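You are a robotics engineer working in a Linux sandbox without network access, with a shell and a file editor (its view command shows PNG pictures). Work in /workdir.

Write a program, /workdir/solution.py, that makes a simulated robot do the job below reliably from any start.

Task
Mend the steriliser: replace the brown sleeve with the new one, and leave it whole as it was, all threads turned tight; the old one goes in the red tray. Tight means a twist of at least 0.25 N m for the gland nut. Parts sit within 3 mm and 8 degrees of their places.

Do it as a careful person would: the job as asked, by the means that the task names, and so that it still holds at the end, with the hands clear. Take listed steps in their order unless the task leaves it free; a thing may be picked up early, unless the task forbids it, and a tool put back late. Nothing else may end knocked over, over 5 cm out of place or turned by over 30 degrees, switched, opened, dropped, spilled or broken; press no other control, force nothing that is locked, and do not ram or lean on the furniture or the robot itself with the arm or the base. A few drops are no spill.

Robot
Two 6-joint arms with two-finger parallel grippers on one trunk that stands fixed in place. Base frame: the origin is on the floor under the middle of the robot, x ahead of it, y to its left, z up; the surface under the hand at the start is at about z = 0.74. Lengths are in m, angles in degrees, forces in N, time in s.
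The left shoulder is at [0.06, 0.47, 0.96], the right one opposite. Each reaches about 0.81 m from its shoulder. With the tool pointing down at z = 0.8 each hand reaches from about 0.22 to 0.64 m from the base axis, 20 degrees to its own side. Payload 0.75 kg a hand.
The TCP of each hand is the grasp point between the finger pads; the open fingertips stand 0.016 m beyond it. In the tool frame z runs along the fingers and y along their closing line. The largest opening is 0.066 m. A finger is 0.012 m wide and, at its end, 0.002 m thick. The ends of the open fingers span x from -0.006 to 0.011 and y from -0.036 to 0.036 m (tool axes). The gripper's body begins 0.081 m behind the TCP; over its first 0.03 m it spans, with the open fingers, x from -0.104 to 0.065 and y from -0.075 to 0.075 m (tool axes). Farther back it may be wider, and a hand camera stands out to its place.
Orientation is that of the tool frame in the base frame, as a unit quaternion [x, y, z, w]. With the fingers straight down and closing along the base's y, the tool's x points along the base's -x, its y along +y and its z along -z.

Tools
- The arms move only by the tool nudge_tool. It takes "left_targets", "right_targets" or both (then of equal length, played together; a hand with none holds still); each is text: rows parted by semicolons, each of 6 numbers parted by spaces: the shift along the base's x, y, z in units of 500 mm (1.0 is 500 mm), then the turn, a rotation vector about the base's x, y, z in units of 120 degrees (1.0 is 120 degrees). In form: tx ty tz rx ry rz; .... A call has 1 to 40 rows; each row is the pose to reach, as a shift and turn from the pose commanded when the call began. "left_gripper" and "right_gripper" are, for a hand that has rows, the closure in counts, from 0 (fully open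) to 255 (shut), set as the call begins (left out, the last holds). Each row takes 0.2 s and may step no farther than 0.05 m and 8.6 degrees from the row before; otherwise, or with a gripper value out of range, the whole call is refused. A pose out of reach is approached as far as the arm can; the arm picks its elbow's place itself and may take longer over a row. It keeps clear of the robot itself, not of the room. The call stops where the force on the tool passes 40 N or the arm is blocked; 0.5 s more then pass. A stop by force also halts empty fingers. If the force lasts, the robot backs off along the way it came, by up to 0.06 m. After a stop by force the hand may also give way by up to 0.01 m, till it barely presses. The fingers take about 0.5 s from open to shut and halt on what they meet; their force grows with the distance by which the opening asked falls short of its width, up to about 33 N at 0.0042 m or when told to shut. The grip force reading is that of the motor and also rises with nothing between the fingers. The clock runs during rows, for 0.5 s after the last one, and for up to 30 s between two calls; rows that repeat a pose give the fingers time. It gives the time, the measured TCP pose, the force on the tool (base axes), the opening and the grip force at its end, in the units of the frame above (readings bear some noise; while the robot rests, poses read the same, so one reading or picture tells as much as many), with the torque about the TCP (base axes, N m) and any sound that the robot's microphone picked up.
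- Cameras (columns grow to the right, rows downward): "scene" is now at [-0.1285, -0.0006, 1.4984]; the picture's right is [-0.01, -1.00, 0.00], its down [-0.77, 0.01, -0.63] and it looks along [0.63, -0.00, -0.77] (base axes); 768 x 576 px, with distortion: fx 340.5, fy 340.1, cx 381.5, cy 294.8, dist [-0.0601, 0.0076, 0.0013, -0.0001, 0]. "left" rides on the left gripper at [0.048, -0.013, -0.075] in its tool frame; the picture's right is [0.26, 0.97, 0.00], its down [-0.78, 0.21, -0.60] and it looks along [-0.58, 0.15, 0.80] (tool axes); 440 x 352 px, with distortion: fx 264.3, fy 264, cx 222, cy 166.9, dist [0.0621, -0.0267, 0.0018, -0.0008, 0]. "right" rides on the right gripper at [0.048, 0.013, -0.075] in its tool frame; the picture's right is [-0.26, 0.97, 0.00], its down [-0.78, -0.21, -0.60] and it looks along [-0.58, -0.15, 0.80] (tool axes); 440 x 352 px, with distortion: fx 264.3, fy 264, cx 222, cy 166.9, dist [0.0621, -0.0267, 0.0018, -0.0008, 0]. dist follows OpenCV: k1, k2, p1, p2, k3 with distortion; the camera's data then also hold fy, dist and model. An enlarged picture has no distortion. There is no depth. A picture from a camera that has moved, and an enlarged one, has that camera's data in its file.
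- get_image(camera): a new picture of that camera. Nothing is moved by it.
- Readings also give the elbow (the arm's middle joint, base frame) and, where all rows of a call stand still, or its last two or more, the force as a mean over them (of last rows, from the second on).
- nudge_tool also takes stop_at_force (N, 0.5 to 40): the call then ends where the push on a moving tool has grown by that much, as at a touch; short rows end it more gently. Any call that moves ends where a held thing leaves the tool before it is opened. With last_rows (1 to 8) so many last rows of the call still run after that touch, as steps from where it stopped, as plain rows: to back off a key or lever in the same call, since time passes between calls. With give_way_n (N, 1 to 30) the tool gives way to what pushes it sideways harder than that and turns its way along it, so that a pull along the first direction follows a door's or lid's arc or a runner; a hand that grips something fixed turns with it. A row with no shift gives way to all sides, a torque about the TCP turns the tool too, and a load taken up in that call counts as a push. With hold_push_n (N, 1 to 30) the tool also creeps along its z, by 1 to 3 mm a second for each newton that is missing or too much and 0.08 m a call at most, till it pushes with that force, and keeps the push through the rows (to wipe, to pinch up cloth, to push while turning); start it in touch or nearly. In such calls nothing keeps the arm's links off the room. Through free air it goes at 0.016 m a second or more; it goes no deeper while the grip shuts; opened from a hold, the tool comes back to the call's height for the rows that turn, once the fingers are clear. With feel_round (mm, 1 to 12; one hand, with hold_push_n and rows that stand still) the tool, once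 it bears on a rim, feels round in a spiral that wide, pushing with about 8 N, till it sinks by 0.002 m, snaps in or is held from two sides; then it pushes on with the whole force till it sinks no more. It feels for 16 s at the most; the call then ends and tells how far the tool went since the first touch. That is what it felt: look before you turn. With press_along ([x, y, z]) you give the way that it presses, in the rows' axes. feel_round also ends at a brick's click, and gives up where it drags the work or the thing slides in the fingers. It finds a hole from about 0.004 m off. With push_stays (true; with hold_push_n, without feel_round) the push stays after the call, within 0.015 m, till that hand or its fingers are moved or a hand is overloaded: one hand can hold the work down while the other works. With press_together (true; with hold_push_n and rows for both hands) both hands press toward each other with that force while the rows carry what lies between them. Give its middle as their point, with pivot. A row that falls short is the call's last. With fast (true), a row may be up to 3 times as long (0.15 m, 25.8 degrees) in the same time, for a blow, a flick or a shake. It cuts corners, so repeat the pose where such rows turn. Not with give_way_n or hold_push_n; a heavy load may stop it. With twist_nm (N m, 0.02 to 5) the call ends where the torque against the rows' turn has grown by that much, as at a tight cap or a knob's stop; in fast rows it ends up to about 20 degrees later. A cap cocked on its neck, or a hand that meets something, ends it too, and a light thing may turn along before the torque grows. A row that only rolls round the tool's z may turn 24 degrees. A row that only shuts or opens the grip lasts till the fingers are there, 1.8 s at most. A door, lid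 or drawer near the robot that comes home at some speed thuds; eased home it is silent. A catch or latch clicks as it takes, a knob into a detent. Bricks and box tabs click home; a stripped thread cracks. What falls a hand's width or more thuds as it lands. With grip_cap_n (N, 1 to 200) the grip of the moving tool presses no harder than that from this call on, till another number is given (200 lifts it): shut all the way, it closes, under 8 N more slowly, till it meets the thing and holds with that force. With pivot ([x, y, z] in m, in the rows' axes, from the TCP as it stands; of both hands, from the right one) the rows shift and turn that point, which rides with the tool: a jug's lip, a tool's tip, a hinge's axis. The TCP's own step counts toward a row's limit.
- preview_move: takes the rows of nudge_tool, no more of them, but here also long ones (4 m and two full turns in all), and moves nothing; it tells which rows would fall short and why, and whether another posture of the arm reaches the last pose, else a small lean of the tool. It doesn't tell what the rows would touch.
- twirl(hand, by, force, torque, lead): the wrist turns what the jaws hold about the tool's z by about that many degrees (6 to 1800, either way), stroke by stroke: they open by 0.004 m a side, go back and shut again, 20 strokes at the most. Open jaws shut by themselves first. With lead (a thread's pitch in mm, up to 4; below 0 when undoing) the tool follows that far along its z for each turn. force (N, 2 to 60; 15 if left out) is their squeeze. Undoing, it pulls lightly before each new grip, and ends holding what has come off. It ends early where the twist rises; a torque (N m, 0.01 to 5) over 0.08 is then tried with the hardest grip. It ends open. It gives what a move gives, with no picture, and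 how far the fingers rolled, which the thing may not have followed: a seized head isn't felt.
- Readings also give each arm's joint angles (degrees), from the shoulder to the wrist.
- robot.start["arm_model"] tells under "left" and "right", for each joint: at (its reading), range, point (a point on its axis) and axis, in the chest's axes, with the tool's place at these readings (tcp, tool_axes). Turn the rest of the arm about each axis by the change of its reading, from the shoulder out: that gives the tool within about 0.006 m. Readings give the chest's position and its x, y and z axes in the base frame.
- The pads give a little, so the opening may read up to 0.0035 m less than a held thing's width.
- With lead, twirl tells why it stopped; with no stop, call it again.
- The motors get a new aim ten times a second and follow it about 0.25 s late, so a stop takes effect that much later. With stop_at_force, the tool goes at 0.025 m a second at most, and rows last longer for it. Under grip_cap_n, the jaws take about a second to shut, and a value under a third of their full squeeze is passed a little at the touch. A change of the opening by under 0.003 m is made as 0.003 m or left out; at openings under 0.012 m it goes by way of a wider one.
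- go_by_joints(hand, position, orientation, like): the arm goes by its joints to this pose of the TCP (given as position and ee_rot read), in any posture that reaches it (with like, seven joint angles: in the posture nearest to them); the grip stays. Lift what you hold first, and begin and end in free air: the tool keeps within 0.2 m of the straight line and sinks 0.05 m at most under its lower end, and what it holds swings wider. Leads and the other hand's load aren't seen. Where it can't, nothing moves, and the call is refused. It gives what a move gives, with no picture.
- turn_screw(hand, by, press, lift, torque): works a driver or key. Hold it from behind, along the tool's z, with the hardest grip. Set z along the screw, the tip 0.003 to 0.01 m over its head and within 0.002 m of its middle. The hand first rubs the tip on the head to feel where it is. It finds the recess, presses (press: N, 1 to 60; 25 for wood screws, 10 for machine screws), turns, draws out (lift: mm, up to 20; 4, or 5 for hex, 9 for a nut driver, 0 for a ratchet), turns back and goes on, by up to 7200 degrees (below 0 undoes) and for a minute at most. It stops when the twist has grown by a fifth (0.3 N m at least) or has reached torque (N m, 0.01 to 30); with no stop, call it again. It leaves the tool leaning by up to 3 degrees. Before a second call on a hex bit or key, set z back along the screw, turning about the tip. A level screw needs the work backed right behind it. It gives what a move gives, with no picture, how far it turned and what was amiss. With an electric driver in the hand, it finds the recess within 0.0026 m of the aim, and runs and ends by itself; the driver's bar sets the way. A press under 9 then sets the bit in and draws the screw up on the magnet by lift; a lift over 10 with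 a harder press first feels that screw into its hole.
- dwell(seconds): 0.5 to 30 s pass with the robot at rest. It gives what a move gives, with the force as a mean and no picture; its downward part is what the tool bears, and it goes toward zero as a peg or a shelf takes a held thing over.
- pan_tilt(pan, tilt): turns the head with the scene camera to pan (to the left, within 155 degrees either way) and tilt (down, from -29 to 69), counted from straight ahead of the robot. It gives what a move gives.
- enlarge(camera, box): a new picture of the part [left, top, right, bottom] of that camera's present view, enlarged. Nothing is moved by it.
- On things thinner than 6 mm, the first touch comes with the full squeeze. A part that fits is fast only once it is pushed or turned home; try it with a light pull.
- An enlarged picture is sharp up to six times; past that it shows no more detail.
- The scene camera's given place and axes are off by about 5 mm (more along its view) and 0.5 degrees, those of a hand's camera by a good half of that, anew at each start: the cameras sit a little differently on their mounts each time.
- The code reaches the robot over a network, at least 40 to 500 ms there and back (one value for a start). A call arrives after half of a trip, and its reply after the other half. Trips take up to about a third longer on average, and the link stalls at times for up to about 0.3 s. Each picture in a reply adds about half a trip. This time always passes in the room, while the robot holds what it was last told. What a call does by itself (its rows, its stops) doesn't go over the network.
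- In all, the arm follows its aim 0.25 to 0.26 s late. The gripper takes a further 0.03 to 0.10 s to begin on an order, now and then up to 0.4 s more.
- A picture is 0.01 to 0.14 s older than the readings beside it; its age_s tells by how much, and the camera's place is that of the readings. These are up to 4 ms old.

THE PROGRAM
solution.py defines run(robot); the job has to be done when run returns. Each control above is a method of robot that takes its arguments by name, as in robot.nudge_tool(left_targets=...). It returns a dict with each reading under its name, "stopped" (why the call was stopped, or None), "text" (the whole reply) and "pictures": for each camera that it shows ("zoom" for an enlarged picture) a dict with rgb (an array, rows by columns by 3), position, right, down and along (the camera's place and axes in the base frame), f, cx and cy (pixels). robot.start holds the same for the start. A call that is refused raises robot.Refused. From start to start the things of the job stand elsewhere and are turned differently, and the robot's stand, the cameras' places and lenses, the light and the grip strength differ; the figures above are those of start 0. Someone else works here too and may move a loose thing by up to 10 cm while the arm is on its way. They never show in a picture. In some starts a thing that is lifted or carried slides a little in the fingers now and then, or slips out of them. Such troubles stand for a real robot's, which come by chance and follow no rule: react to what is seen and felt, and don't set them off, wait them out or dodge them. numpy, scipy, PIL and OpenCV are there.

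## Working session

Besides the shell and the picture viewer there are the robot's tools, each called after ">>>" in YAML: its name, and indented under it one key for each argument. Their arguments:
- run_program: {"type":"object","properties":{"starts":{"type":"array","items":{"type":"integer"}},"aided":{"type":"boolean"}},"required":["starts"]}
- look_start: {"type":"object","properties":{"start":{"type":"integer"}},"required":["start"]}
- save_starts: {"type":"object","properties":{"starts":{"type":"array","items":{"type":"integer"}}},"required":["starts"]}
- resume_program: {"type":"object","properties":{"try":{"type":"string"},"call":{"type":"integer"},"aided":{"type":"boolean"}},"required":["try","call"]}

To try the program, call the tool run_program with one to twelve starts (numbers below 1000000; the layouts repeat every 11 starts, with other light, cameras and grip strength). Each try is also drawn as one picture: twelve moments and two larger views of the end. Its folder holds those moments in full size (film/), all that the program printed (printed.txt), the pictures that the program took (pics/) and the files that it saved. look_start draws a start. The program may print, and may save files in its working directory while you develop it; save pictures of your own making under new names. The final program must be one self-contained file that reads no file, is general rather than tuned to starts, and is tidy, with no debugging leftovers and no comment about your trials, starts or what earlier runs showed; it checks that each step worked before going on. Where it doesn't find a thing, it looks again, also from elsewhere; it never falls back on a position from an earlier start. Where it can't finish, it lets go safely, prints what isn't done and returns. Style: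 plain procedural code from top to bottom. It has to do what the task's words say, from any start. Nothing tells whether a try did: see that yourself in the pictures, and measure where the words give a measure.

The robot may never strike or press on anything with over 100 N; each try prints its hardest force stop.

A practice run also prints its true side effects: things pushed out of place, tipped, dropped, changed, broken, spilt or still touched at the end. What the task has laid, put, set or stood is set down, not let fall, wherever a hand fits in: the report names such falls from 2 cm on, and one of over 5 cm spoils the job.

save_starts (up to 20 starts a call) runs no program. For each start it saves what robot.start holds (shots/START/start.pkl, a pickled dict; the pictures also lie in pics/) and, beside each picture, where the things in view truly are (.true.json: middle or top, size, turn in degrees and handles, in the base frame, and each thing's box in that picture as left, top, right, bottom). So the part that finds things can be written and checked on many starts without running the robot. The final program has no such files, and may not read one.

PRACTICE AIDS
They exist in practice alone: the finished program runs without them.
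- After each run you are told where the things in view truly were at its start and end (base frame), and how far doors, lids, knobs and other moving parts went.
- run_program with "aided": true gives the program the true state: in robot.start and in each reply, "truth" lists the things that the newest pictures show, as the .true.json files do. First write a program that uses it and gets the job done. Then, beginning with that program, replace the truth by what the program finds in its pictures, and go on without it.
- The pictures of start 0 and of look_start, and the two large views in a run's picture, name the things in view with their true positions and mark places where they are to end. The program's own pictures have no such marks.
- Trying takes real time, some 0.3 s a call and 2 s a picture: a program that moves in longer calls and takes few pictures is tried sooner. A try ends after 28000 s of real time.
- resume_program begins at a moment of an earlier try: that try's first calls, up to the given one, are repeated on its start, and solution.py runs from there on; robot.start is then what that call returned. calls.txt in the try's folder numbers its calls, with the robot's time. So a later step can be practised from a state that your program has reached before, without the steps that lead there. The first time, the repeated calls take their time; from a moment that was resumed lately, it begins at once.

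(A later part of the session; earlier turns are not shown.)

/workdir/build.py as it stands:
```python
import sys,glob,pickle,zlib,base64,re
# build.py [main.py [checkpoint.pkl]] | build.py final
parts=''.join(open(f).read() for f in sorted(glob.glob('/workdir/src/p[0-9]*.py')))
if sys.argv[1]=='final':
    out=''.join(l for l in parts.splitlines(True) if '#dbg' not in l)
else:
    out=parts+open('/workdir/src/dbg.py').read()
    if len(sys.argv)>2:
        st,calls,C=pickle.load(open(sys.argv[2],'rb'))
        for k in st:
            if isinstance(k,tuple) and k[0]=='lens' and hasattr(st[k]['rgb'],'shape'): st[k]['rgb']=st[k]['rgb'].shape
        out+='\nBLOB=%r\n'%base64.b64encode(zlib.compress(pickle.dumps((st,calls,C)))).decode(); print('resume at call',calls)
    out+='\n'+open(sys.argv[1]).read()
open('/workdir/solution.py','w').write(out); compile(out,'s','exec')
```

```bash
cd /workdir; cat src/p4*.py src/p5*.py
```

```text
# -------------------------------------------------------------------- motion
# The joints stick until their aim leads them by some slack. The program keeps
# count of each arm's aim and learns the slack from where the arm comes to rest.

MOST_SAG = np.radians([0.5, 3.5, 2.0, 1.0, 1.0, 1.0])


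def act(control, **arguments):
    try:
        reply = getattr(S["robot"], control)(**arguments)
    except S["robot"].Refused as refusal:
        raise Trouble("%s was refused: %s" % (control, refusal))
    take_reading(reply)
    acted(control, arguments, reply)  #dbg
    return reply


def opening(hand):
    return S["reading"][hand + "_opening"]


def force(hand):
    return S["board"][:3, :3] @ np.array(S["reading"][hand + "_ft_force"])


def row_text(steps):
    return ";".join(" ".join("%.6f" % v for v in np.r_[s[:3] / 0.5, np.degrees(s[3:]) / 120]) for s in steps)


def anchor(hand):
    """Aim the arm at the posture that it has, so that the aim is known again."""
    arm = S[hand]
    arm["aim"] = joints(hand) + arm["sag"]
    T = chain(hand, arm["aim"])[0]
    return act("go_by_joints", hand=hand, position=T[:3, 3].tolist(),
               orientation=Rotation.from_matrix(T[:3, :3]).as_quat().tolist(),
               like=np.insert(np.degrees(arm["aim"]), 2, 0).tolist())


def send(hand, aims, **options):
    """Play joint aims as rows."""
    arm = S[hand]
    aims = [arm["aim"]] + list(aims)
    dense = [chain(hand, aims[0])[0]]
    for a, b in zip(aims, aims[1:]):
        g = gap(dense[-1], chain(hand, b)[0])
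        if np.array_equal(a[:5], b[:5]):
            n = int(np.degrees(abs(b[5] - a[5])) / 23) + 1
        else:
            n = int(max(norm(g[:3]) / 0.045, np.degrees(norm(g[3:])) / 8)) + 1
        dense += [chain(hand, a + (b - a) * (i + 1) / n)[0] for i in range(n)]
    arm["aim"] = aims[-1]
    while len(dense) > 1:
        count = 1
        while count < min(40, len(dense) - 1) and norm(gap(dense[0], dense[count + 1])[3:]) < 2.75:
            count += 1
        steps = [gap(dense[0], T) for T in dense[1:count + 1]]
        reply = act("nudge_tool", **{hand + "_targets": row_text(steps)}, **options)
        if reply["stopped"] or "out of reach" in reply["text"]:
            reply = dict(reply, stopped=True)
            anchor(hand)
            break
        dense = dense[count:]
    name = load(hand)
    if name and opening(hand) < GRIPS[name]["width"] / 2:
        mislay(name)
        raise Trouble("the %s slipped out of the fingers" % name)
    return reply


def follow(hand, path, free=True, relax=True, **options):
    """Follow joint postures, leading each joint by its slack; the sag is learnt in free air."""
    arm = S[hand]
    slack, sag = arm["slack"], arm["sag"]
    lead, aims = np.clip(arm["aim"] - sag - path[0], -slack, slack), []
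    for before, q in zip(path, path[1:]):
        lead = np.clip(lead + (q - before) * slack / np.radians(0.05), -slack, slack)
        if not aims:
            aims.append(path[0] + sag + lead)
        aims.append(q + sag + lead)
    if np.abs(path[-1] - path[-2]).max() > np.radians(2):
        aims.insert(-1, aims[-1] - 0.3 * (path[-1] - path[-2]))
    ease = np.array([0, 0.7, 0, 0, 0, 0]) * lead
    reply = send(hand, aims + [aims[-1]] + [aims[-1] - ease] * relax, **options)
    if free and not reply["stopped"]:
        far = np.abs(path[-1] - path[0]).max() > np.radians(10)
        miss = np.clip(path[-1] - joints(hand), -0.025, 0.025)
        arm["sag"] = np.clip(sag + miss * (0.9 if far else 0.5), -MOST_SAG, MOST_SAG)
        if not far and abs(lead[1]) == slack[1]:
            slack[1] = np.clip(slack[1] + 0.4 * miss[1] * np.sign(lead[1]), np.radians(0.5), np.radians(1.6))
    return reply


def straight_path(hand, start, target, step):
    """Postures that take the tool from posture start straight to target, or None."""
    here = true_pose(hand, start)
    g = gap(here, target)
    n = int(max(norm(g[:3]) / step, np.degrees(norm(g[3:])) / (step * 200))) + 1
    path = [start]
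    for i in range(n):
        path.append(solve(hand, between(here, target, (i + 1) / n), path[-1]))
        if path[-1] is None:
            return None
    return path


def glide(hand, target, step=0.02, **options):
    """Move the tool along a straight line, by step metres a row."""
    path = straight_path(hand, joints(hand), target, step)
    if path is None:
        raise Trouble("the %s arm cannot reach a pose that it needs" % hand)
    return follow(hand, path, **options)


def settle(hand, target, point=(0, 0, 0), within=(0.0007, 0.0007, 0.0014), tries=4):
    """Correct what is left, till the given point of the tool is in its place."""
    for _ in range(tries):
        here = tool(hand)
        miss = carry(target, point) - carry(here, point)
        say("settle", hand, miss * 1000, gap(here, target)[3:] * 57.3, np.degrees(S[hand]["sag"]), np.degrees(S[hand]["slack"][1]))  #dbg
        if norm(miss / within) < 1 and norm(gap(here, target)[3:]) < np.radians(0.8):
            break
        glide(hand, target)


def joint_path(hand, start, end):
    g = gap(true_pose(hand, start), true_pose(hand, end))
    n = int(max(norm(g[:3]) / 0.03, np.degrees(np.abs(end - start).max()) / 6)) + 1
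    return [start + (end - start) * i / n for i in range(n + 1)]


def fingers(hand, width, squeeze=200):
    """Open the fingers to this width; a width of 0 shuts them with that squeeze."""
    counts = int(np.clip(255 * (1 - width / 0.066), 0, 255))
    rows = row_text([np.zeros(6)] * (7 if width == 0 else 3))
    return act("nudge_tool", **{hand + "_targets": rows, hand + "_gripper": counts}, grip_cap_n=squeeze)


def rolled(hand, q):
    """The last joint's angle in degrees, counted the way that undoes a thread."""
    return np.degrees(q[5]) * S[hand]["sense"]


def turn_wrist(hand, angles, **options):
    """Turn the last joint alone to this angle, or through these angles."""
    arm = S[hand]
    return send(hand, [np.r_[arm["aim"][:5], angle * arm["sense"]] for angle in np.radians(np.atleast_1d(angles))],
                **options)


def strain(q):
    """How awkward a posture is: near full stretch, a straight wrist or a joint's end."""
    if q is None or q[2] < np.radians(20) or q[4] < np.radians(18):
        return np.inf
    q = np.degrees(q)
    over = np.array([42 - q[2], 38 - q[4], q[4] - 105, abs(q[3]) - 135, abs(q[5]) - 135]).clip(0) / 12
    return float(over @ over + (q[3] / 100) ** 2 + (q[5] / 150) ** 2)


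def eased(hand, T, q, most=20, point=None):
    """The posture near q for pose T, leant about the point as little as the arm's reach allows."""
    point = T[:3, 3] if point is None else point
    axis = np.cross(unit((point - shoulder(hand)) * (1, 1, 0)), UP)
    for lean in range(0, most + 1, 4):
        found = solve(hand, pose(point, rot(axis * np.radians(lean))) @ pose(-point) @ T, q)
        if strain(found) < np.inf and (found[2] > np.radians(26) or lean + 4 > most):
            return found
    return None


def room_along(hand, path):
    """The room that the hand and its load have at each posture of a path."""
    points, name, rooms = obstacles(hands=[other(hand)]), load(hand), []
    for q in path:
        T = true_pose(hand, q)
        room, lowest = arm_room(hand, q, round(opening(hand), 3), points), carry(T, [UP * 0.016])
        if name:
            P = T @ S["things"][name][1]
            room, lowest = min(room, part_room(name, P, points)), np.vstack([lowest, ends(name, P)])
        rooms.append(min(room, (lowest[:, 2] - ground(lowest)).min()))
    return np.array(rooms)


def travel(hand, goal):
    """Go to a posture by the lowest way that keeps clear of all known things."""
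    start, ways = joints(hand), []
    if np.abs(goal - start).max() < np.radians(3):
        return
    heights = (0, 0.04, 0.08, 0.13, 0.18, 0.24)
    above = [[eased(hand, raised(true_pose(hand, q), h), q, 32) if h else q for h in heights] for q in (start, goal)]
    for i, j in sorted(product(range(len(heights)), repeat=2), key=sum):
        stops = [start, above[0][i], above[1][j], goal]
        if any(q is None for q in stops):
            continue
        legs = [joint_path(hand, a, b) for a, b in zip(stops, stops[1:]) if a is not b]
        probes = [a + (b - a) * k / 3 for leg in legs for a, b in zip(leg, leg[1:]) for k in range(3)] + [goal]
        rooms, places = room_along(hand, probes), np.array([true_pose(hand, q)[:2, 3] for q in probes])
        needs = [rooms[k] - 0.004 + 0.4 * np.linalg.norm(places - places[k], axis=1) for k in (0, -1)]
        ways.append(((rooms - np.minimum(np.minimum(*needs), 0.03)).min(), sum(legs, [])))
        if ways[-1][0] >= 0:
            break
    spare, path = max(ways, key=lambda way: way[0])
    say("travel", hand, len(ways), spare, len(path))  #dbg
    if spare < -0.02:
        raise Trouble("the %s arm has no clear way" % hand)
    if follow(hand, path)["stopped"]:
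        raise Trouble("the %s arm was stopped on its way" % hand)


def rest(hand):
    travel(hand, rest_posture(hand))


# ----------------------------------------- finding the work, calibrating the arms

def fixtures():
    return placed(at_rest())


def rest_posture(hand):
    side = 1 if hand == "left" else -1
    return posture(hand, S["board"] @ pose((0.27, 0.44 * side, 1.10), pointing(0, 20)))


def find_board():
    """Find the steriliser by its blue nut beside the red tray, and set the board frame."""
    S["things"] = {"board": (None, np.eye(4)), "chamber": ("board", np.eye(4)),
                   "tray": ("board", pose(TRAY_OFFSET + (0,)))}
    for name in ("old sleeve", "nut", "lamp", "cover"):
        S["things"][name] = ("chamber", pose(UP * SEATS[name]))
    for pan, down in ((0, 48), (25, 48), (-25, 48), (0, 62), (0, 34)):
        act("pan_tilt", pan=pan, tilt=down)
        view, found = picture("scene"), []
        for red, _ in blobs(view, "red")[:2]:
            tray = at_height(view, red, 0.012)
            for blue, _ in blobs(view, "blue")[:8]:
                nut = at_height(view, blue, 0.145)
                nut = (nut + 0.014 * unit((nut - view["pose"][:3, 3]) * (1, 1, 0))) * (1, 1, 0)
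                if abs(norm((tray - nut)[:2]) - norm(TRAY_OFFSET)) > 0.11:
                    continue
                for yaw in (heading(tray - nut) - heading(TRAY_OFFSET), 0.0):
                    guess = pose(nut, rot(UP * np.radians(yaw)))
                    note("tray", "board", pose(carry(inv(guess), tray) * (1, 1, 0)))
                    T, share = fit(fixtures(), [view], guess, near(guess, (0.01, 0.01, 0.002), (0.2, 0.2, 3)),
                                   (0.02, 0.012, 0.008, 0.005))
                    found.append((share, T, frame("tray")))
        if found and max(f[0] for f in found) > 0.4:
            _, T, tray = max(found, key=lambda f: f[0])
            note("tray", "board", tray)
            level = pose(T[:3, 3], rot(UP * rotvec(T)))
            S["head"] = inv(view["pose"]) @ level @ inv(T) @ view["pose"]
            S["board"] = inv(level) @ S["board"]
            return
    raise Trouble("the steriliser was not found")


def aim_head():
    """Turn the head to the board and learn the scene camera's true pose."""
    middle = carry(inv(S["board"]), (0, 0, 0.12)) - S["lens", "scene"]["read"][:3, 3]
    act("pan_tilt", pan=heading(middle), tilt=float(np.degrees(np.arctan2(-middle[2], norm(middle[:2])))))
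    picture("scene")
    views = [close_up("scene", [(-0.2, -0.26, 0), (-0.2, 0.26, 0), (0.12, 0, 0.19)]),
             close_up("scene", [(-0.1, 0.2, 0), (-0.06, -0.07, 0), (0, 0, 0.19)])]
    for reaches in ((0.012, 0.008, 0.004, 0.002), (0.002, 0.001)):
        T, share = fit(fixtures(), views, np.eye(4), near(np.eye(4), 0.01, 0.7), reaches)
        for view in views + [S["lens", "scene"]]:
            view["pose"] = inv(T) @ view["pose"]
        S["head"] = inv(S["board"] @ views[0]["read"]) @ views[0]["pose"]
        find_tray(views[0])
    say("head", share, frame("tray")[:3, 3] * 1000)  #dbg
    if share < 0.4:
        raise Trouble("the work board could not be measured")


def find_tray(view):
    for red, _ in blobs(view, "red")[:1]:
        middle, old = at_height(view, red, 0.012) * (1, 1, 0), frame("tray")
        guess = old if norm(middle - old[:3, 3]) < 0.015 else pose(middle, old[:3, :3])
        T, share = fit([(SHAPES["tray"], np.eye(4))], [view], guess, near(guess, (0.02, 0.02, 1e-4), (0.01, 0.01, 15)),
                       (0.015, 0.008, 0.004, 0.002), placed(at_rest(["tray"])))
        if share > 0.4:
            note("tray", "board", T)
            return True
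    return False


def search_turn(view, span):
    """Turn a hand camera's pose till the board's edges best meet the picture's."""
    points, _, normals, _ = visible_edges(view, fixtures(), np.eye(4), [])
    every = max(len(points) // 300, 1)
    local, normals = carry(inv(view["pose"]), points[::every]), normals[::every]
    maps = edge_maps(view, 1.8)
    fine = np.radians(np.arange(-span, span + 0.1, 0.6))
    best = (-np.inf, None)
    for roll in np.radians(np.arange(-span, span + 0.1, 1.5)):
        turns = Rotation.from_rotvec([(a, b, roll) for a in fine for b in fine]).as_matrix()
        scores = edge_scores(view, maps, to_pixels(view, local @ turns), normals[None]).sum(1)
        best = max(best, (scores.max(), turns[scores.argmax()]), key=lambda b: b[0])
    view["pose"] = view["pose"] @ pose(R=best[1])


def camera_pose(hand, view, x):
    """Where the arm's errors x put the camera of this view."""
    bare = inv(chain(hand, view["joints"])[0]) @ view["read"]
    return small(x[12:]) @ S["board"] @ chain(hand, view["joints"] + x[:6])[0] @ bare @ small(x[6:12])


def take_sighting(hand, view, span):
    """Learn from a hand camera's picture where the hand truly was."""
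    arm = S[hand]
    view["pose"] = camera_pose(hand, view, np.r_[arm["offsets"], arm["mount"], arm["stand"]])
    told_pose = view["pose"]  #dbg
    if span:
        search_turn(view, span)
    eye = view["pose"][:3, 3]
    T, view["share"] = fit(fixtures(), [view], np.eye(4), lambda P: (carry(inv(P), eye) - eye) / 0.008,
                           (0.012, 0.008, 0.005, 0.003, 0.002) if span else (0.005, 0.003, 0.002))
    view["pose"] = inv(T) @ view["pose"]
    say("sight", hand, view["id"], view["share"], gap(told_pose, view["pose"]) * ([1000] * 3 + [57.3] * 3))  #dbg


def calibrate(hand, views):
    """Fit the joints' zero errors, the camera's seat and the arm's stand to the sightings."""
    arm = S[hand]
    mark = np.array([0, 0, 0.1])
    spread = np.r_[np.radians([3, 2, 2, 5, 3, 2]), [0.003] * 3, np.radians([0.3] * 3),
                   [0.008, 0.008, 0.008], np.radians([0.15, 0.15, 0.5])]

    def residuals(x):
        errors = [camera_pose(hand, view, x) @ inv(view["pose"]) for view in views]
        return np.concatenate([x / spread] + [np.r_[(carry(E, mark) - mark) / 0.0007, rotvec(E) / np.radians(0.2)]
                                              for E in errors])

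    result = least_squares(residuals, np.r_[arm["offsets"], arm["mount"], arm["stand"]], loss="soft_l1",
                           f_scale=2, x_scale=0.01)
    arm["offsets"], arm["mount"], arm["stand"] = np.split(result.x, 3)
    say("cal", hand, np.degrees(arm["offsets"]), arm["mount"] * ([1000] * 3 + [57.3] * 3), arm["stand"] * ([1000] * 3 + [57.3] * 3), "miss", np.linalg.norm(result.fun[18:].reshape(-1, 6), axis=1))  #dbg
    return np.linalg.norm(result.fun[18:].reshape(-1, 6), axis=1)


def survey(hand):
    """Look at the board from several postures to calibrate the arm."""
    side = 1 if hand == "left" else -1
    yaw, views = reach_heading(hand, (0, 0, 0)), []
    for back, height, turn, pitch, roll in (
            (0.21, 0.32, 0, 10, 0), (0.22, 0.28, -30 * side, 25, 0), (0.16, 0.27, 0, 25, 0),
            (0.20, 0.28, 35 * side, 25, 0), (0.13, 0.27, 0, 0, 0), (0.09, 0.27, 0, 15, 70), (0.09, 0.27, 0, 15, -70),
            (0.08, 0.28, 0, 45, -160)):
        way = rot(UP * np.radians(yaw + turn))[:, 0]
        for extra in np.arange(0, 0.2, 0.02):
            place = UP * height - back * way - extra * rot(UP * np.radians(yaw))[:, 0]
            q = posture(hand, pose(place, pointing(yaw + turn, pitch + 100 * extra, roll)))
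            if q is not None and q[2] > np.radians(30) and q[4] > np.radians(20):
                follow(hand, joint_path(hand, joints(hand), q))
                known = [view for view in views if view["share"] > 0.45]
                views.append(picture(hand))
                take_sighting(hand, views[-1], 4.5 if known else 9)
                if views[-1]["share"] > 0.45:
                    calibrate(hand, known + views[-1:])
                break
    follow(hand, joint_path(hand, joints(hand), rest_posture(hand)))
    for view in views:
        take_sighting(hand, view, 0)
    known = [view for view in views if view["share"] > 0.45]
    if len(known) < 4 or np.median(calibrate(hand, known)) > 4:
        raise Trouble("the %s arm could not be calibrated" % hand)


def get_ready(robot):
    S.clear()
    S.update(robot=robot, things={}, fast=set(), head=np.eye(4), board=pose((0, 0, -BOARD_HEIGHT)))
    read_arm_models(robot.start)
    for hand in HANDS:
        anchor(hand)
        follow(hand, joint_path(hand, joints(hand), rest_posture(hand)))
    find_board()
    aim_head()
    for hand in HANDS:
        survey(hand)
```

```bash
cd /workdir; python3 build.py final; cp solution.py bak/final_039.py; wc -l solution.py; grep -n -E "dbg|say\(|open\(|pickle|truth" solution.py; python3 -m pyflakes solution.py 2>/dev/null; cat src/p6*.py | grep -v "#dbg"
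```

```text
1882 solution.py


# ------------------------------------------------------------- finding the parts
# Marks tell a part from its surroundings: weights on the logarithms of red, green
# and blue, points that stand out by them, and the step to either side of those.

def along_axis(low, high):
    return np.outer(np.linspace(low, high, 8), UP)


RING_MARK = ((-0.7, -0.7, -0.7), np.array([(0.0135 * np.cos(a), 0.0135 * np.sin(a), 0.128)
                                           for a in np.linspace(-1, 1, 7)]), (0.002, 0, -0.007))
MARKS = {
    "new sleeve": [RING_MARK, ((-8, 0, 8), along_axis(0.01, 0.105), (0, 0.015, 0))],
    "old sleeve": [RING_MARK, ((0, 4, -4), along_axis(0.01, 0.105), (0, 0.015, 0))],
    "lamp": [((0, 0, 2.2), along_axis(0.135, 0.147), (0, 0.02, 0)),
             ((0, -4.5, 4.5), along_axis(0.07, 0.115), (0, 0.011, 0))],
    "nut": [((-1, 0, 1), along_axis(0.002, 0.012) + (0.018, 0, 0), (0, 0.03, 0))],
    "cover": [((-0.5, -0.5, -0.5), along_axis(0.005, 0.03), (0, 0.027, 0))],
}
WORK_AREA = np.array([(-0.26, -0.34), (0.24, 0.41)])


def resting_poses(name, guesses, eye):
    """Poses of a part on the surface from rows of x, y (of its first mark), tilt and heading."""
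    x, y, lean, way = guesses.T
    axis = np.c_[np.sin(lean) * np.cos(way), np.sin(lean) * np.sin(way), np.cos(lean)]
    foot = np.c_[x, y, 0 * x] - axis * MARKS[name][0][1][:, 2].mean()
    foot[:, 2] = ground(foot) + 0.85 * SIZES[name][0] * np.sin(lean)
    side = unit(np.cross(axis, eye - foot))
    poses = np.tile(np.eye(4), (len(x), 1, 1))
    poses[:, :3] = np.stack([np.cross(side, axis), side, axis, foot], -1)
    return poses


def pixels_of(view, poses, points):
    local = (inv(view["pose"]) @ poses)[:, :3].astype(np.float32)
    return to_pixels(view, np.c_[points, np.ones(len(points))].astype(np.float32) @ local.transpose(0, 2, 1))


def mark_maps(view, name):
    logs = np.log(cv2.GaussianBlur(view["rgb"].astype(np.float32), (0, 0), 1.0) + 8)
    return [logs @ np.array(weights, np.float32) for weights, _, _ in MARKS[name]]


def mark_scores(view, name, maps, poses):
    """How well each pose's marks show, from 0 to 1."""
    scores = []
    for values, (_, points, step) in zip(maps, MARKS[name]):
        pixels = [pixels_of(view, poses, points + k * np.array(step)) for k in (0, 1, -1)]
        at = [np.round(p * inside(view, p)[..., None]).astype(int) for p in pixels]
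        middle, a, b = (values[p[..., 1], p[..., 0]] for p in at)
        scores.append((np.clip(middle - np.maximum(a, b), 0, 1) * inside(view, pixels[0])).mean(1))
    return np.mean(scores, 0) / 2 + np.min(scores, 0) / 2


def candidates(views, name):
    """The likeliest poses, by all the views, of a part that stands, leans or lies anywhere in the first."""
    random, view, eye = np.random.default_rng(0), views[0], views[0]["pose"][:3, 3]
    looks = [(view, mark_maps(view, name), edge_maps(view, 1.5)) for view in views]
    maps, (points, tangents) = looks[0][1], edges(SHAPES[name], np.array([0.5, 0, 0.5]), 0.006)

    def scores_in(look, guesses):
        poses = resting_poses(name, guesses, look[0]["pose"][:3, 3])
        pixels = pixels_of(look[0], poses, points)
        along = pixels_of(look[0], poses, points + 0.002 * tangents) - pixels
        outline = edge_scores(look[0], look[2], pixels, along[..., ::-1] * (1, -1)).clip(-0.2, 1).mean(1)
        return mark_scores(look[0], name, look[1], poses) + outline

    def scores(guesses):
        within = ((guesses[:, :2] > WORK_AREA[0]) & (guesses[:, :2] < WORK_AREA[1])).all(1)
        return sum(scores_in(look, guesses) for look in looks) * within

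    marks, step = MARKS[name][0][1:]
    width = int(1.5 * norm(step) * view["focal"][0] / norm(eye)) | 1
    odds = cv2.morphologyEx(maps[0], cv2.MORPH_TOPHAT, np.ones((width, width))).clip(0, 1).astype(float) ** 3
    count = 120000
    rows, columns = np.unravel_index(random.choice(odds.size, count, p=odds.ravel() / odds.sum()), odds.shape)
    lean = np.radians(random.uniform(-30, 150, count).clip(0, 90)) * (SIZES[name][1] > 0.1)
    spots = at_height(view, np.c_[columns, rows], marks[:, 2].mean() * np.cos(lean) + 0.012 * np.sin(lean))
    spots -= unit((eye - spots) * (1, 1, 0)) * (marks[:, 0].mean() * np.cos(lean))[:, None]
    guesses = np.c_[spots[:, :2], lean, random.uniform(0, 2 * np.pi, count)]
    guesses = guesses[np.argsort(-mark_scores(view, name, maps, resting_poses(name, guesses, eye)))[:20000]]
    for kept, spread in ((120, 1.0), (60, 0.7), (30, 0.4), (15, 0.25), (12, 0)):
        guesses = guesses[np.argsort(-scores(guesses))]
        cells = np.round(np.c_[guesses[:, :2] / 0.025, guesses[:, 2] / 0.5])
        best = guesses[np.sort(np.unique(cells, axis=0, return_index=True)[1])[:kept]]
        guesses = np.repeat(best, 6000 // kept, 0)
        noise = spread * random.normal(0, (0.004, 0.004, 0.1, 0.1), guesses.shape)
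        noise[:, 2] *= guesses[:, 2] % (np.pi / 2) > 0
        guesses = np.vstack([best, guesses + noise])
        guesses[:, 2] = guesses[:, 2].clip(0, np.pi / 2)
    return resting_poses(name, best, eye)


def middle_of(name):
    return frame(name) @ pose(UP * SIZES[name][1] / 2)


def match(name, views, shift, degrees, about=None):
    """Where a thing fits the views best, about so far from where it is believed to be.

    Returns that pose and the share of the thing's edges that show there.
    """
    P, things = frame(name), placed(family(name), name)
    blockers = placed([thing for thing in S["things"] if thing not in family(name)])
    about = pose(middle_of(name)[:3, 3]) if about is None else about
    spread = np.r_[np.broadcast_to(shift, 3), np.radians(np.broadcast_to(degrees, 3))]
    looks = []
    for view in views:
        view["found"] = np.zeros(0)
        points, _, normals, scale = visible_edges(view, things, P, blockers)
        every = len(points) // 200 + 1
        if len(points) > 5:
            maps = edge_maps(view, max(1.5, scale * (0.0006 + spread[:3].max() / 25)))
            looks.append((view, maps, carry(inv(about), points[::every]), normals[None, ::every]))
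    if not looks:
        return P, 0.0
    random, best = np.random.default_rng(0), np.zeros((1, 6))
    for width, count in ((1, 8000), (0.3, 3000), (0.1, 1500)):
        x = best[random.integers(len(best), size=count)] + width * random.normal(0, spread, (count, 6))
        x = np.vstack([best, x])
        poses = np.tile(np.eye(4), (len(x), 1, 1))
        poses[:, :3] = np.dstack([Rotation.from_rotvec(x[:, 3:]).as_matrix(), x[:, :3]])
        scores = sum(edge_scores(view, maps, pixels_of(view, about @ poses, points), normals).sum(1)
                     / max(len(points), 70) for view, maps, points, normals in looks)
        best = x[np.argsort(-scores * np.exp(-0.01 * ((x / spread) ** 2).sum(1)))[:20]]
    start = about @ small(best[0]) @ inv(about) @ P
    prior = near(P, spread[:3] / 3, np.degrees(spread[3:]) / 3, about)
    T, share = fit(things, views, start, prior, (0.003, 0.002, 0.0012), blockers)
    return T, share


def shows(name, view, P):
    """How well a part's marks show at pose P, from 0 to 1."""
    to_eye = carry(inv(P), view["pose"][:3, 3])
    return float(mark_scores(view, name, mark_maps(view, name), spun(P, heading(to_eye))[None])[0])


def register(view):
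    """Correct a hand camera's pose by the chamber in its picture."""
    T, share = match("chamber", [view], 0.002, 0.15)
    if share > 0.3:
        view["pose"] = frame("chamber") @ inv(T) @ view["pose"]
    return view


def watch(hand, point, keep_off=()):
    """Bring a hand's camera to where it sees the point from the side."""
    points, options = np.vstack([obstacles(hands=[other(hand)])] + list(keep_off)), []
    solids = placed(at_rest(["new sleeve"])) + arm_solids(other(hand), joints(other(hand)), 0.04)
    for turn, pitch, distance in product(range(30, 151, 15), (35, 20, 5), (0.27, 0.34)):
        T = pose(point, pointing(turn if hand == "right" else -turn, pitch)) @ pose(-HAND_EYE - distance * HAND_GAZE)
        q, eye = posture(hand, T), carry(T, HAND_EYE)
        if strain(q) < np.inf and T[2, 3] > 0.12 and arm_room(hand, q, 0.066, points) > 0.035:
            column = point + along_axis(-0.02, 0.02)
            unseen = (blocked(column + 0.04 * unit(eye - point), eye, solids).mean()
                      + head_blocked(column, arm_solids(hand, q, 0.066)))
            options.append((strain(q) + 9 * unseen + ((turn - 85) / 25) ** 2 + (35 - pitch) / 15 + 10 * distance, q))
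    if options:
        travel(hand, min(options, key=lambda option: option[0])[1])
    return bool(options)


def taken(name, P):
    """Whether another known part fills the place of this one at P."""
    axis = carry(P, along_axis(0.2, 0.8) * SIZES[name][1])
    return any(part_room(part, frame(part), axis) < 0 for part in at_rest([name]) if part in GRIPS)


def confirm(name, views, loose=False):
    """Check that a part at rest is where it is believed to be, and sharpen that; a loose guess needs more proof."""
    if parent_of(name) == "chamber":
        T, share = match(name, views, (0.0005, 0.0005, 0.004), 0.5)
        found = share + shows(name, views[0], T) / 2 > (0.58 if loose else 0.45)
    else:
        if not loose and tilt(frame(name)) < 6:
            foot = middle_of(name)[:3, 3] - UP * SIZES[name][1] / 2
            note(name, "board", pose(np.r_[foot[:2], ground(foot) if abs(foot[2] - ground(foot)) < 0.005 else foot[2]]))
        leeway = ((0.008, 0.008, 0.005), 6) if loose else ((0.004, 0.004, 0.001), (0.2, 0.2, 3))
        T, share = match(name, views, *leeway)
        marked = max(shows(name, view, T) for view in views) > 0.15
        agreed = len(views) == 1 or all(len(view["found"]) > 40 and view["found"].mean() > 0.41 for view in views)
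        found = (share > 0.35 and marked or share > 0.6 and not loose) and agreed and not taken(name, T)
    if found:
        note(name, parent_of(name), T)
    return found


def look_down(point, but=()):
    """Bring the camera of a hand to see the point from above and from the side; gives that hand, or None."""
    solids, options = placed(at_rest(but)), [(12, None, None)]
    for hand, turn, pitch in product(HANDS, (70, 50, 90, 30), (15, 30)):
        T = pose(point, pointing(turn if hand == "right" else -turn, pitch)) @ pose(-HAND_EYE - 0.34 * HAND_GAZE)
        T = raised(T, max(0.26 - T[2, 3], 0))
        q, unseen = posture(hand, T), blocked(point + along_axis(0, 0.05), carry(T, HAND_EYE), solids).mean()
        options.append((strain(q) + 6 * unseen + abs(turn - 70) / 20, hand, q))
    _, hand, q = min(options, key=lambda option: option[0])
    if hand:
        rest(other(hand))
        travel(hand, q)
    return hand


def cross_check(name, view):
    """Look at a likely part from a second side, and place it by both views."""
    hand = look_down(middle_of(name)[:3, 3], [name])
    if hand is None:
        return True
    for P in (candidates([view, picture(hand)], name)[0], frame(name)):
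        note(name, "board", P)
        views = [view, close_up(hand, ends(name), 0.03)]
        if confirm(name, views, loose=True):
            confirm(name, views)
            return True
    return False


def overlook(point):
    """Get a camera ready: a hand's above the point, or with no point the head's. Gives that camera."""
    if point is not None:
        return look_down(np.array(point))
    for hand in HANDS:
        rest(hand)
    return "scene"


def distinct(name, poses):
    """The first few of the poses that are free and differ from one another."""
    kept = []
    for P in poses:
        if not taken(name, P) and all(norm(ends(name, P) - ends(name, Q)) > 0.03 for Q in kept):
            kept.append(P)
    return kept[:5]


def search(name):
    """Look for a part on the chamber, and then all over the work area, from the head and from the hands."""
    last = [frame(name)] if parent_of(name) == "board" else []
    S["things"].pop(name, None)
    if len(riders("chamber")) == ORDER[name]:
        note(name, "chamber", seat(name))
        if confirm(name, [close_up(overlook(None), ends(name), 0.025)], loose=True):
            return
        del S["things"][name]
    for point in (None, (0.03, 0.12, 0.05), (0.03, -0.1, 0.05), (-0.12, 0.22, 0.05), (-0.12, -0.1, 0.05), None):
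        camera = overlook(point)
        if camera is None:
            continue
        whole = close_up(camera, box(*WORK_AREA.T, (0.03,))) if camera == "scene" else picture(camera)
        for P in distinct(name, last + list(candidates([whole], name))):
            overlook(point)
            note(name, "board", P)
            view = close_up(camera, ends(name), 0.035)
            if confirm(name, [view], loose=True) and cross_check(name, view):
                return
            del S["things"][name]
    raise Trouble("the %s was not found" % name)


def whole_view(camera, name):
    return close_up(camera, np.vstack([carry(frame(name), SKINS[name]), ends(name)]), 0.01)


def has_moved(name, cameras):
    """Whether the cameras that can see the place of the chamber or the tray all miss it there."""
    missed = False
    for camera in cameras:
        view = whole_view(camera, name)
        T, share = match(name, [view], (0.003, 0.003, 1e-4), (0.01, 0.01, 2))
        if share > 0.35 and norm(gap(frame(name), T)[:3]) < 0.005:
            return False
        missed |= len(view["found"]) > 80
    return missed


def locate_fixture(name):
    """Measure the chamber or the tray, which may have been pushed elsewhere."""
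    for shift in (0, 0.05, 0.05, 0.08):
        if shift:
            for hand in HANDS:
                rest(hand)
            T, share = match(name, [close_up("scene", ends(name), 0.22)], (shift, shift, 1e-4), (0.01, 0.01, 10))
            if share > 0.3:
                note(name, "board", T)
        view = whole_view("scene", name)
        T, share = match(name, [view], (0.003, 0.003, 1e-4), (0.01, 0.01, 3))
        if share > 0.4 and len(view["found"]) > 40:
            note(name, "board", T)
            return
    raise Trouble("the %s was not found" % name)


def locate(name, afresh=False):
    """Find a part, where it was last or else anywhere."""
    if afresh or name not in S["things"] or not confirm(name, [close_up("scene", ends(name), 0.025)]):
        search(name)
```

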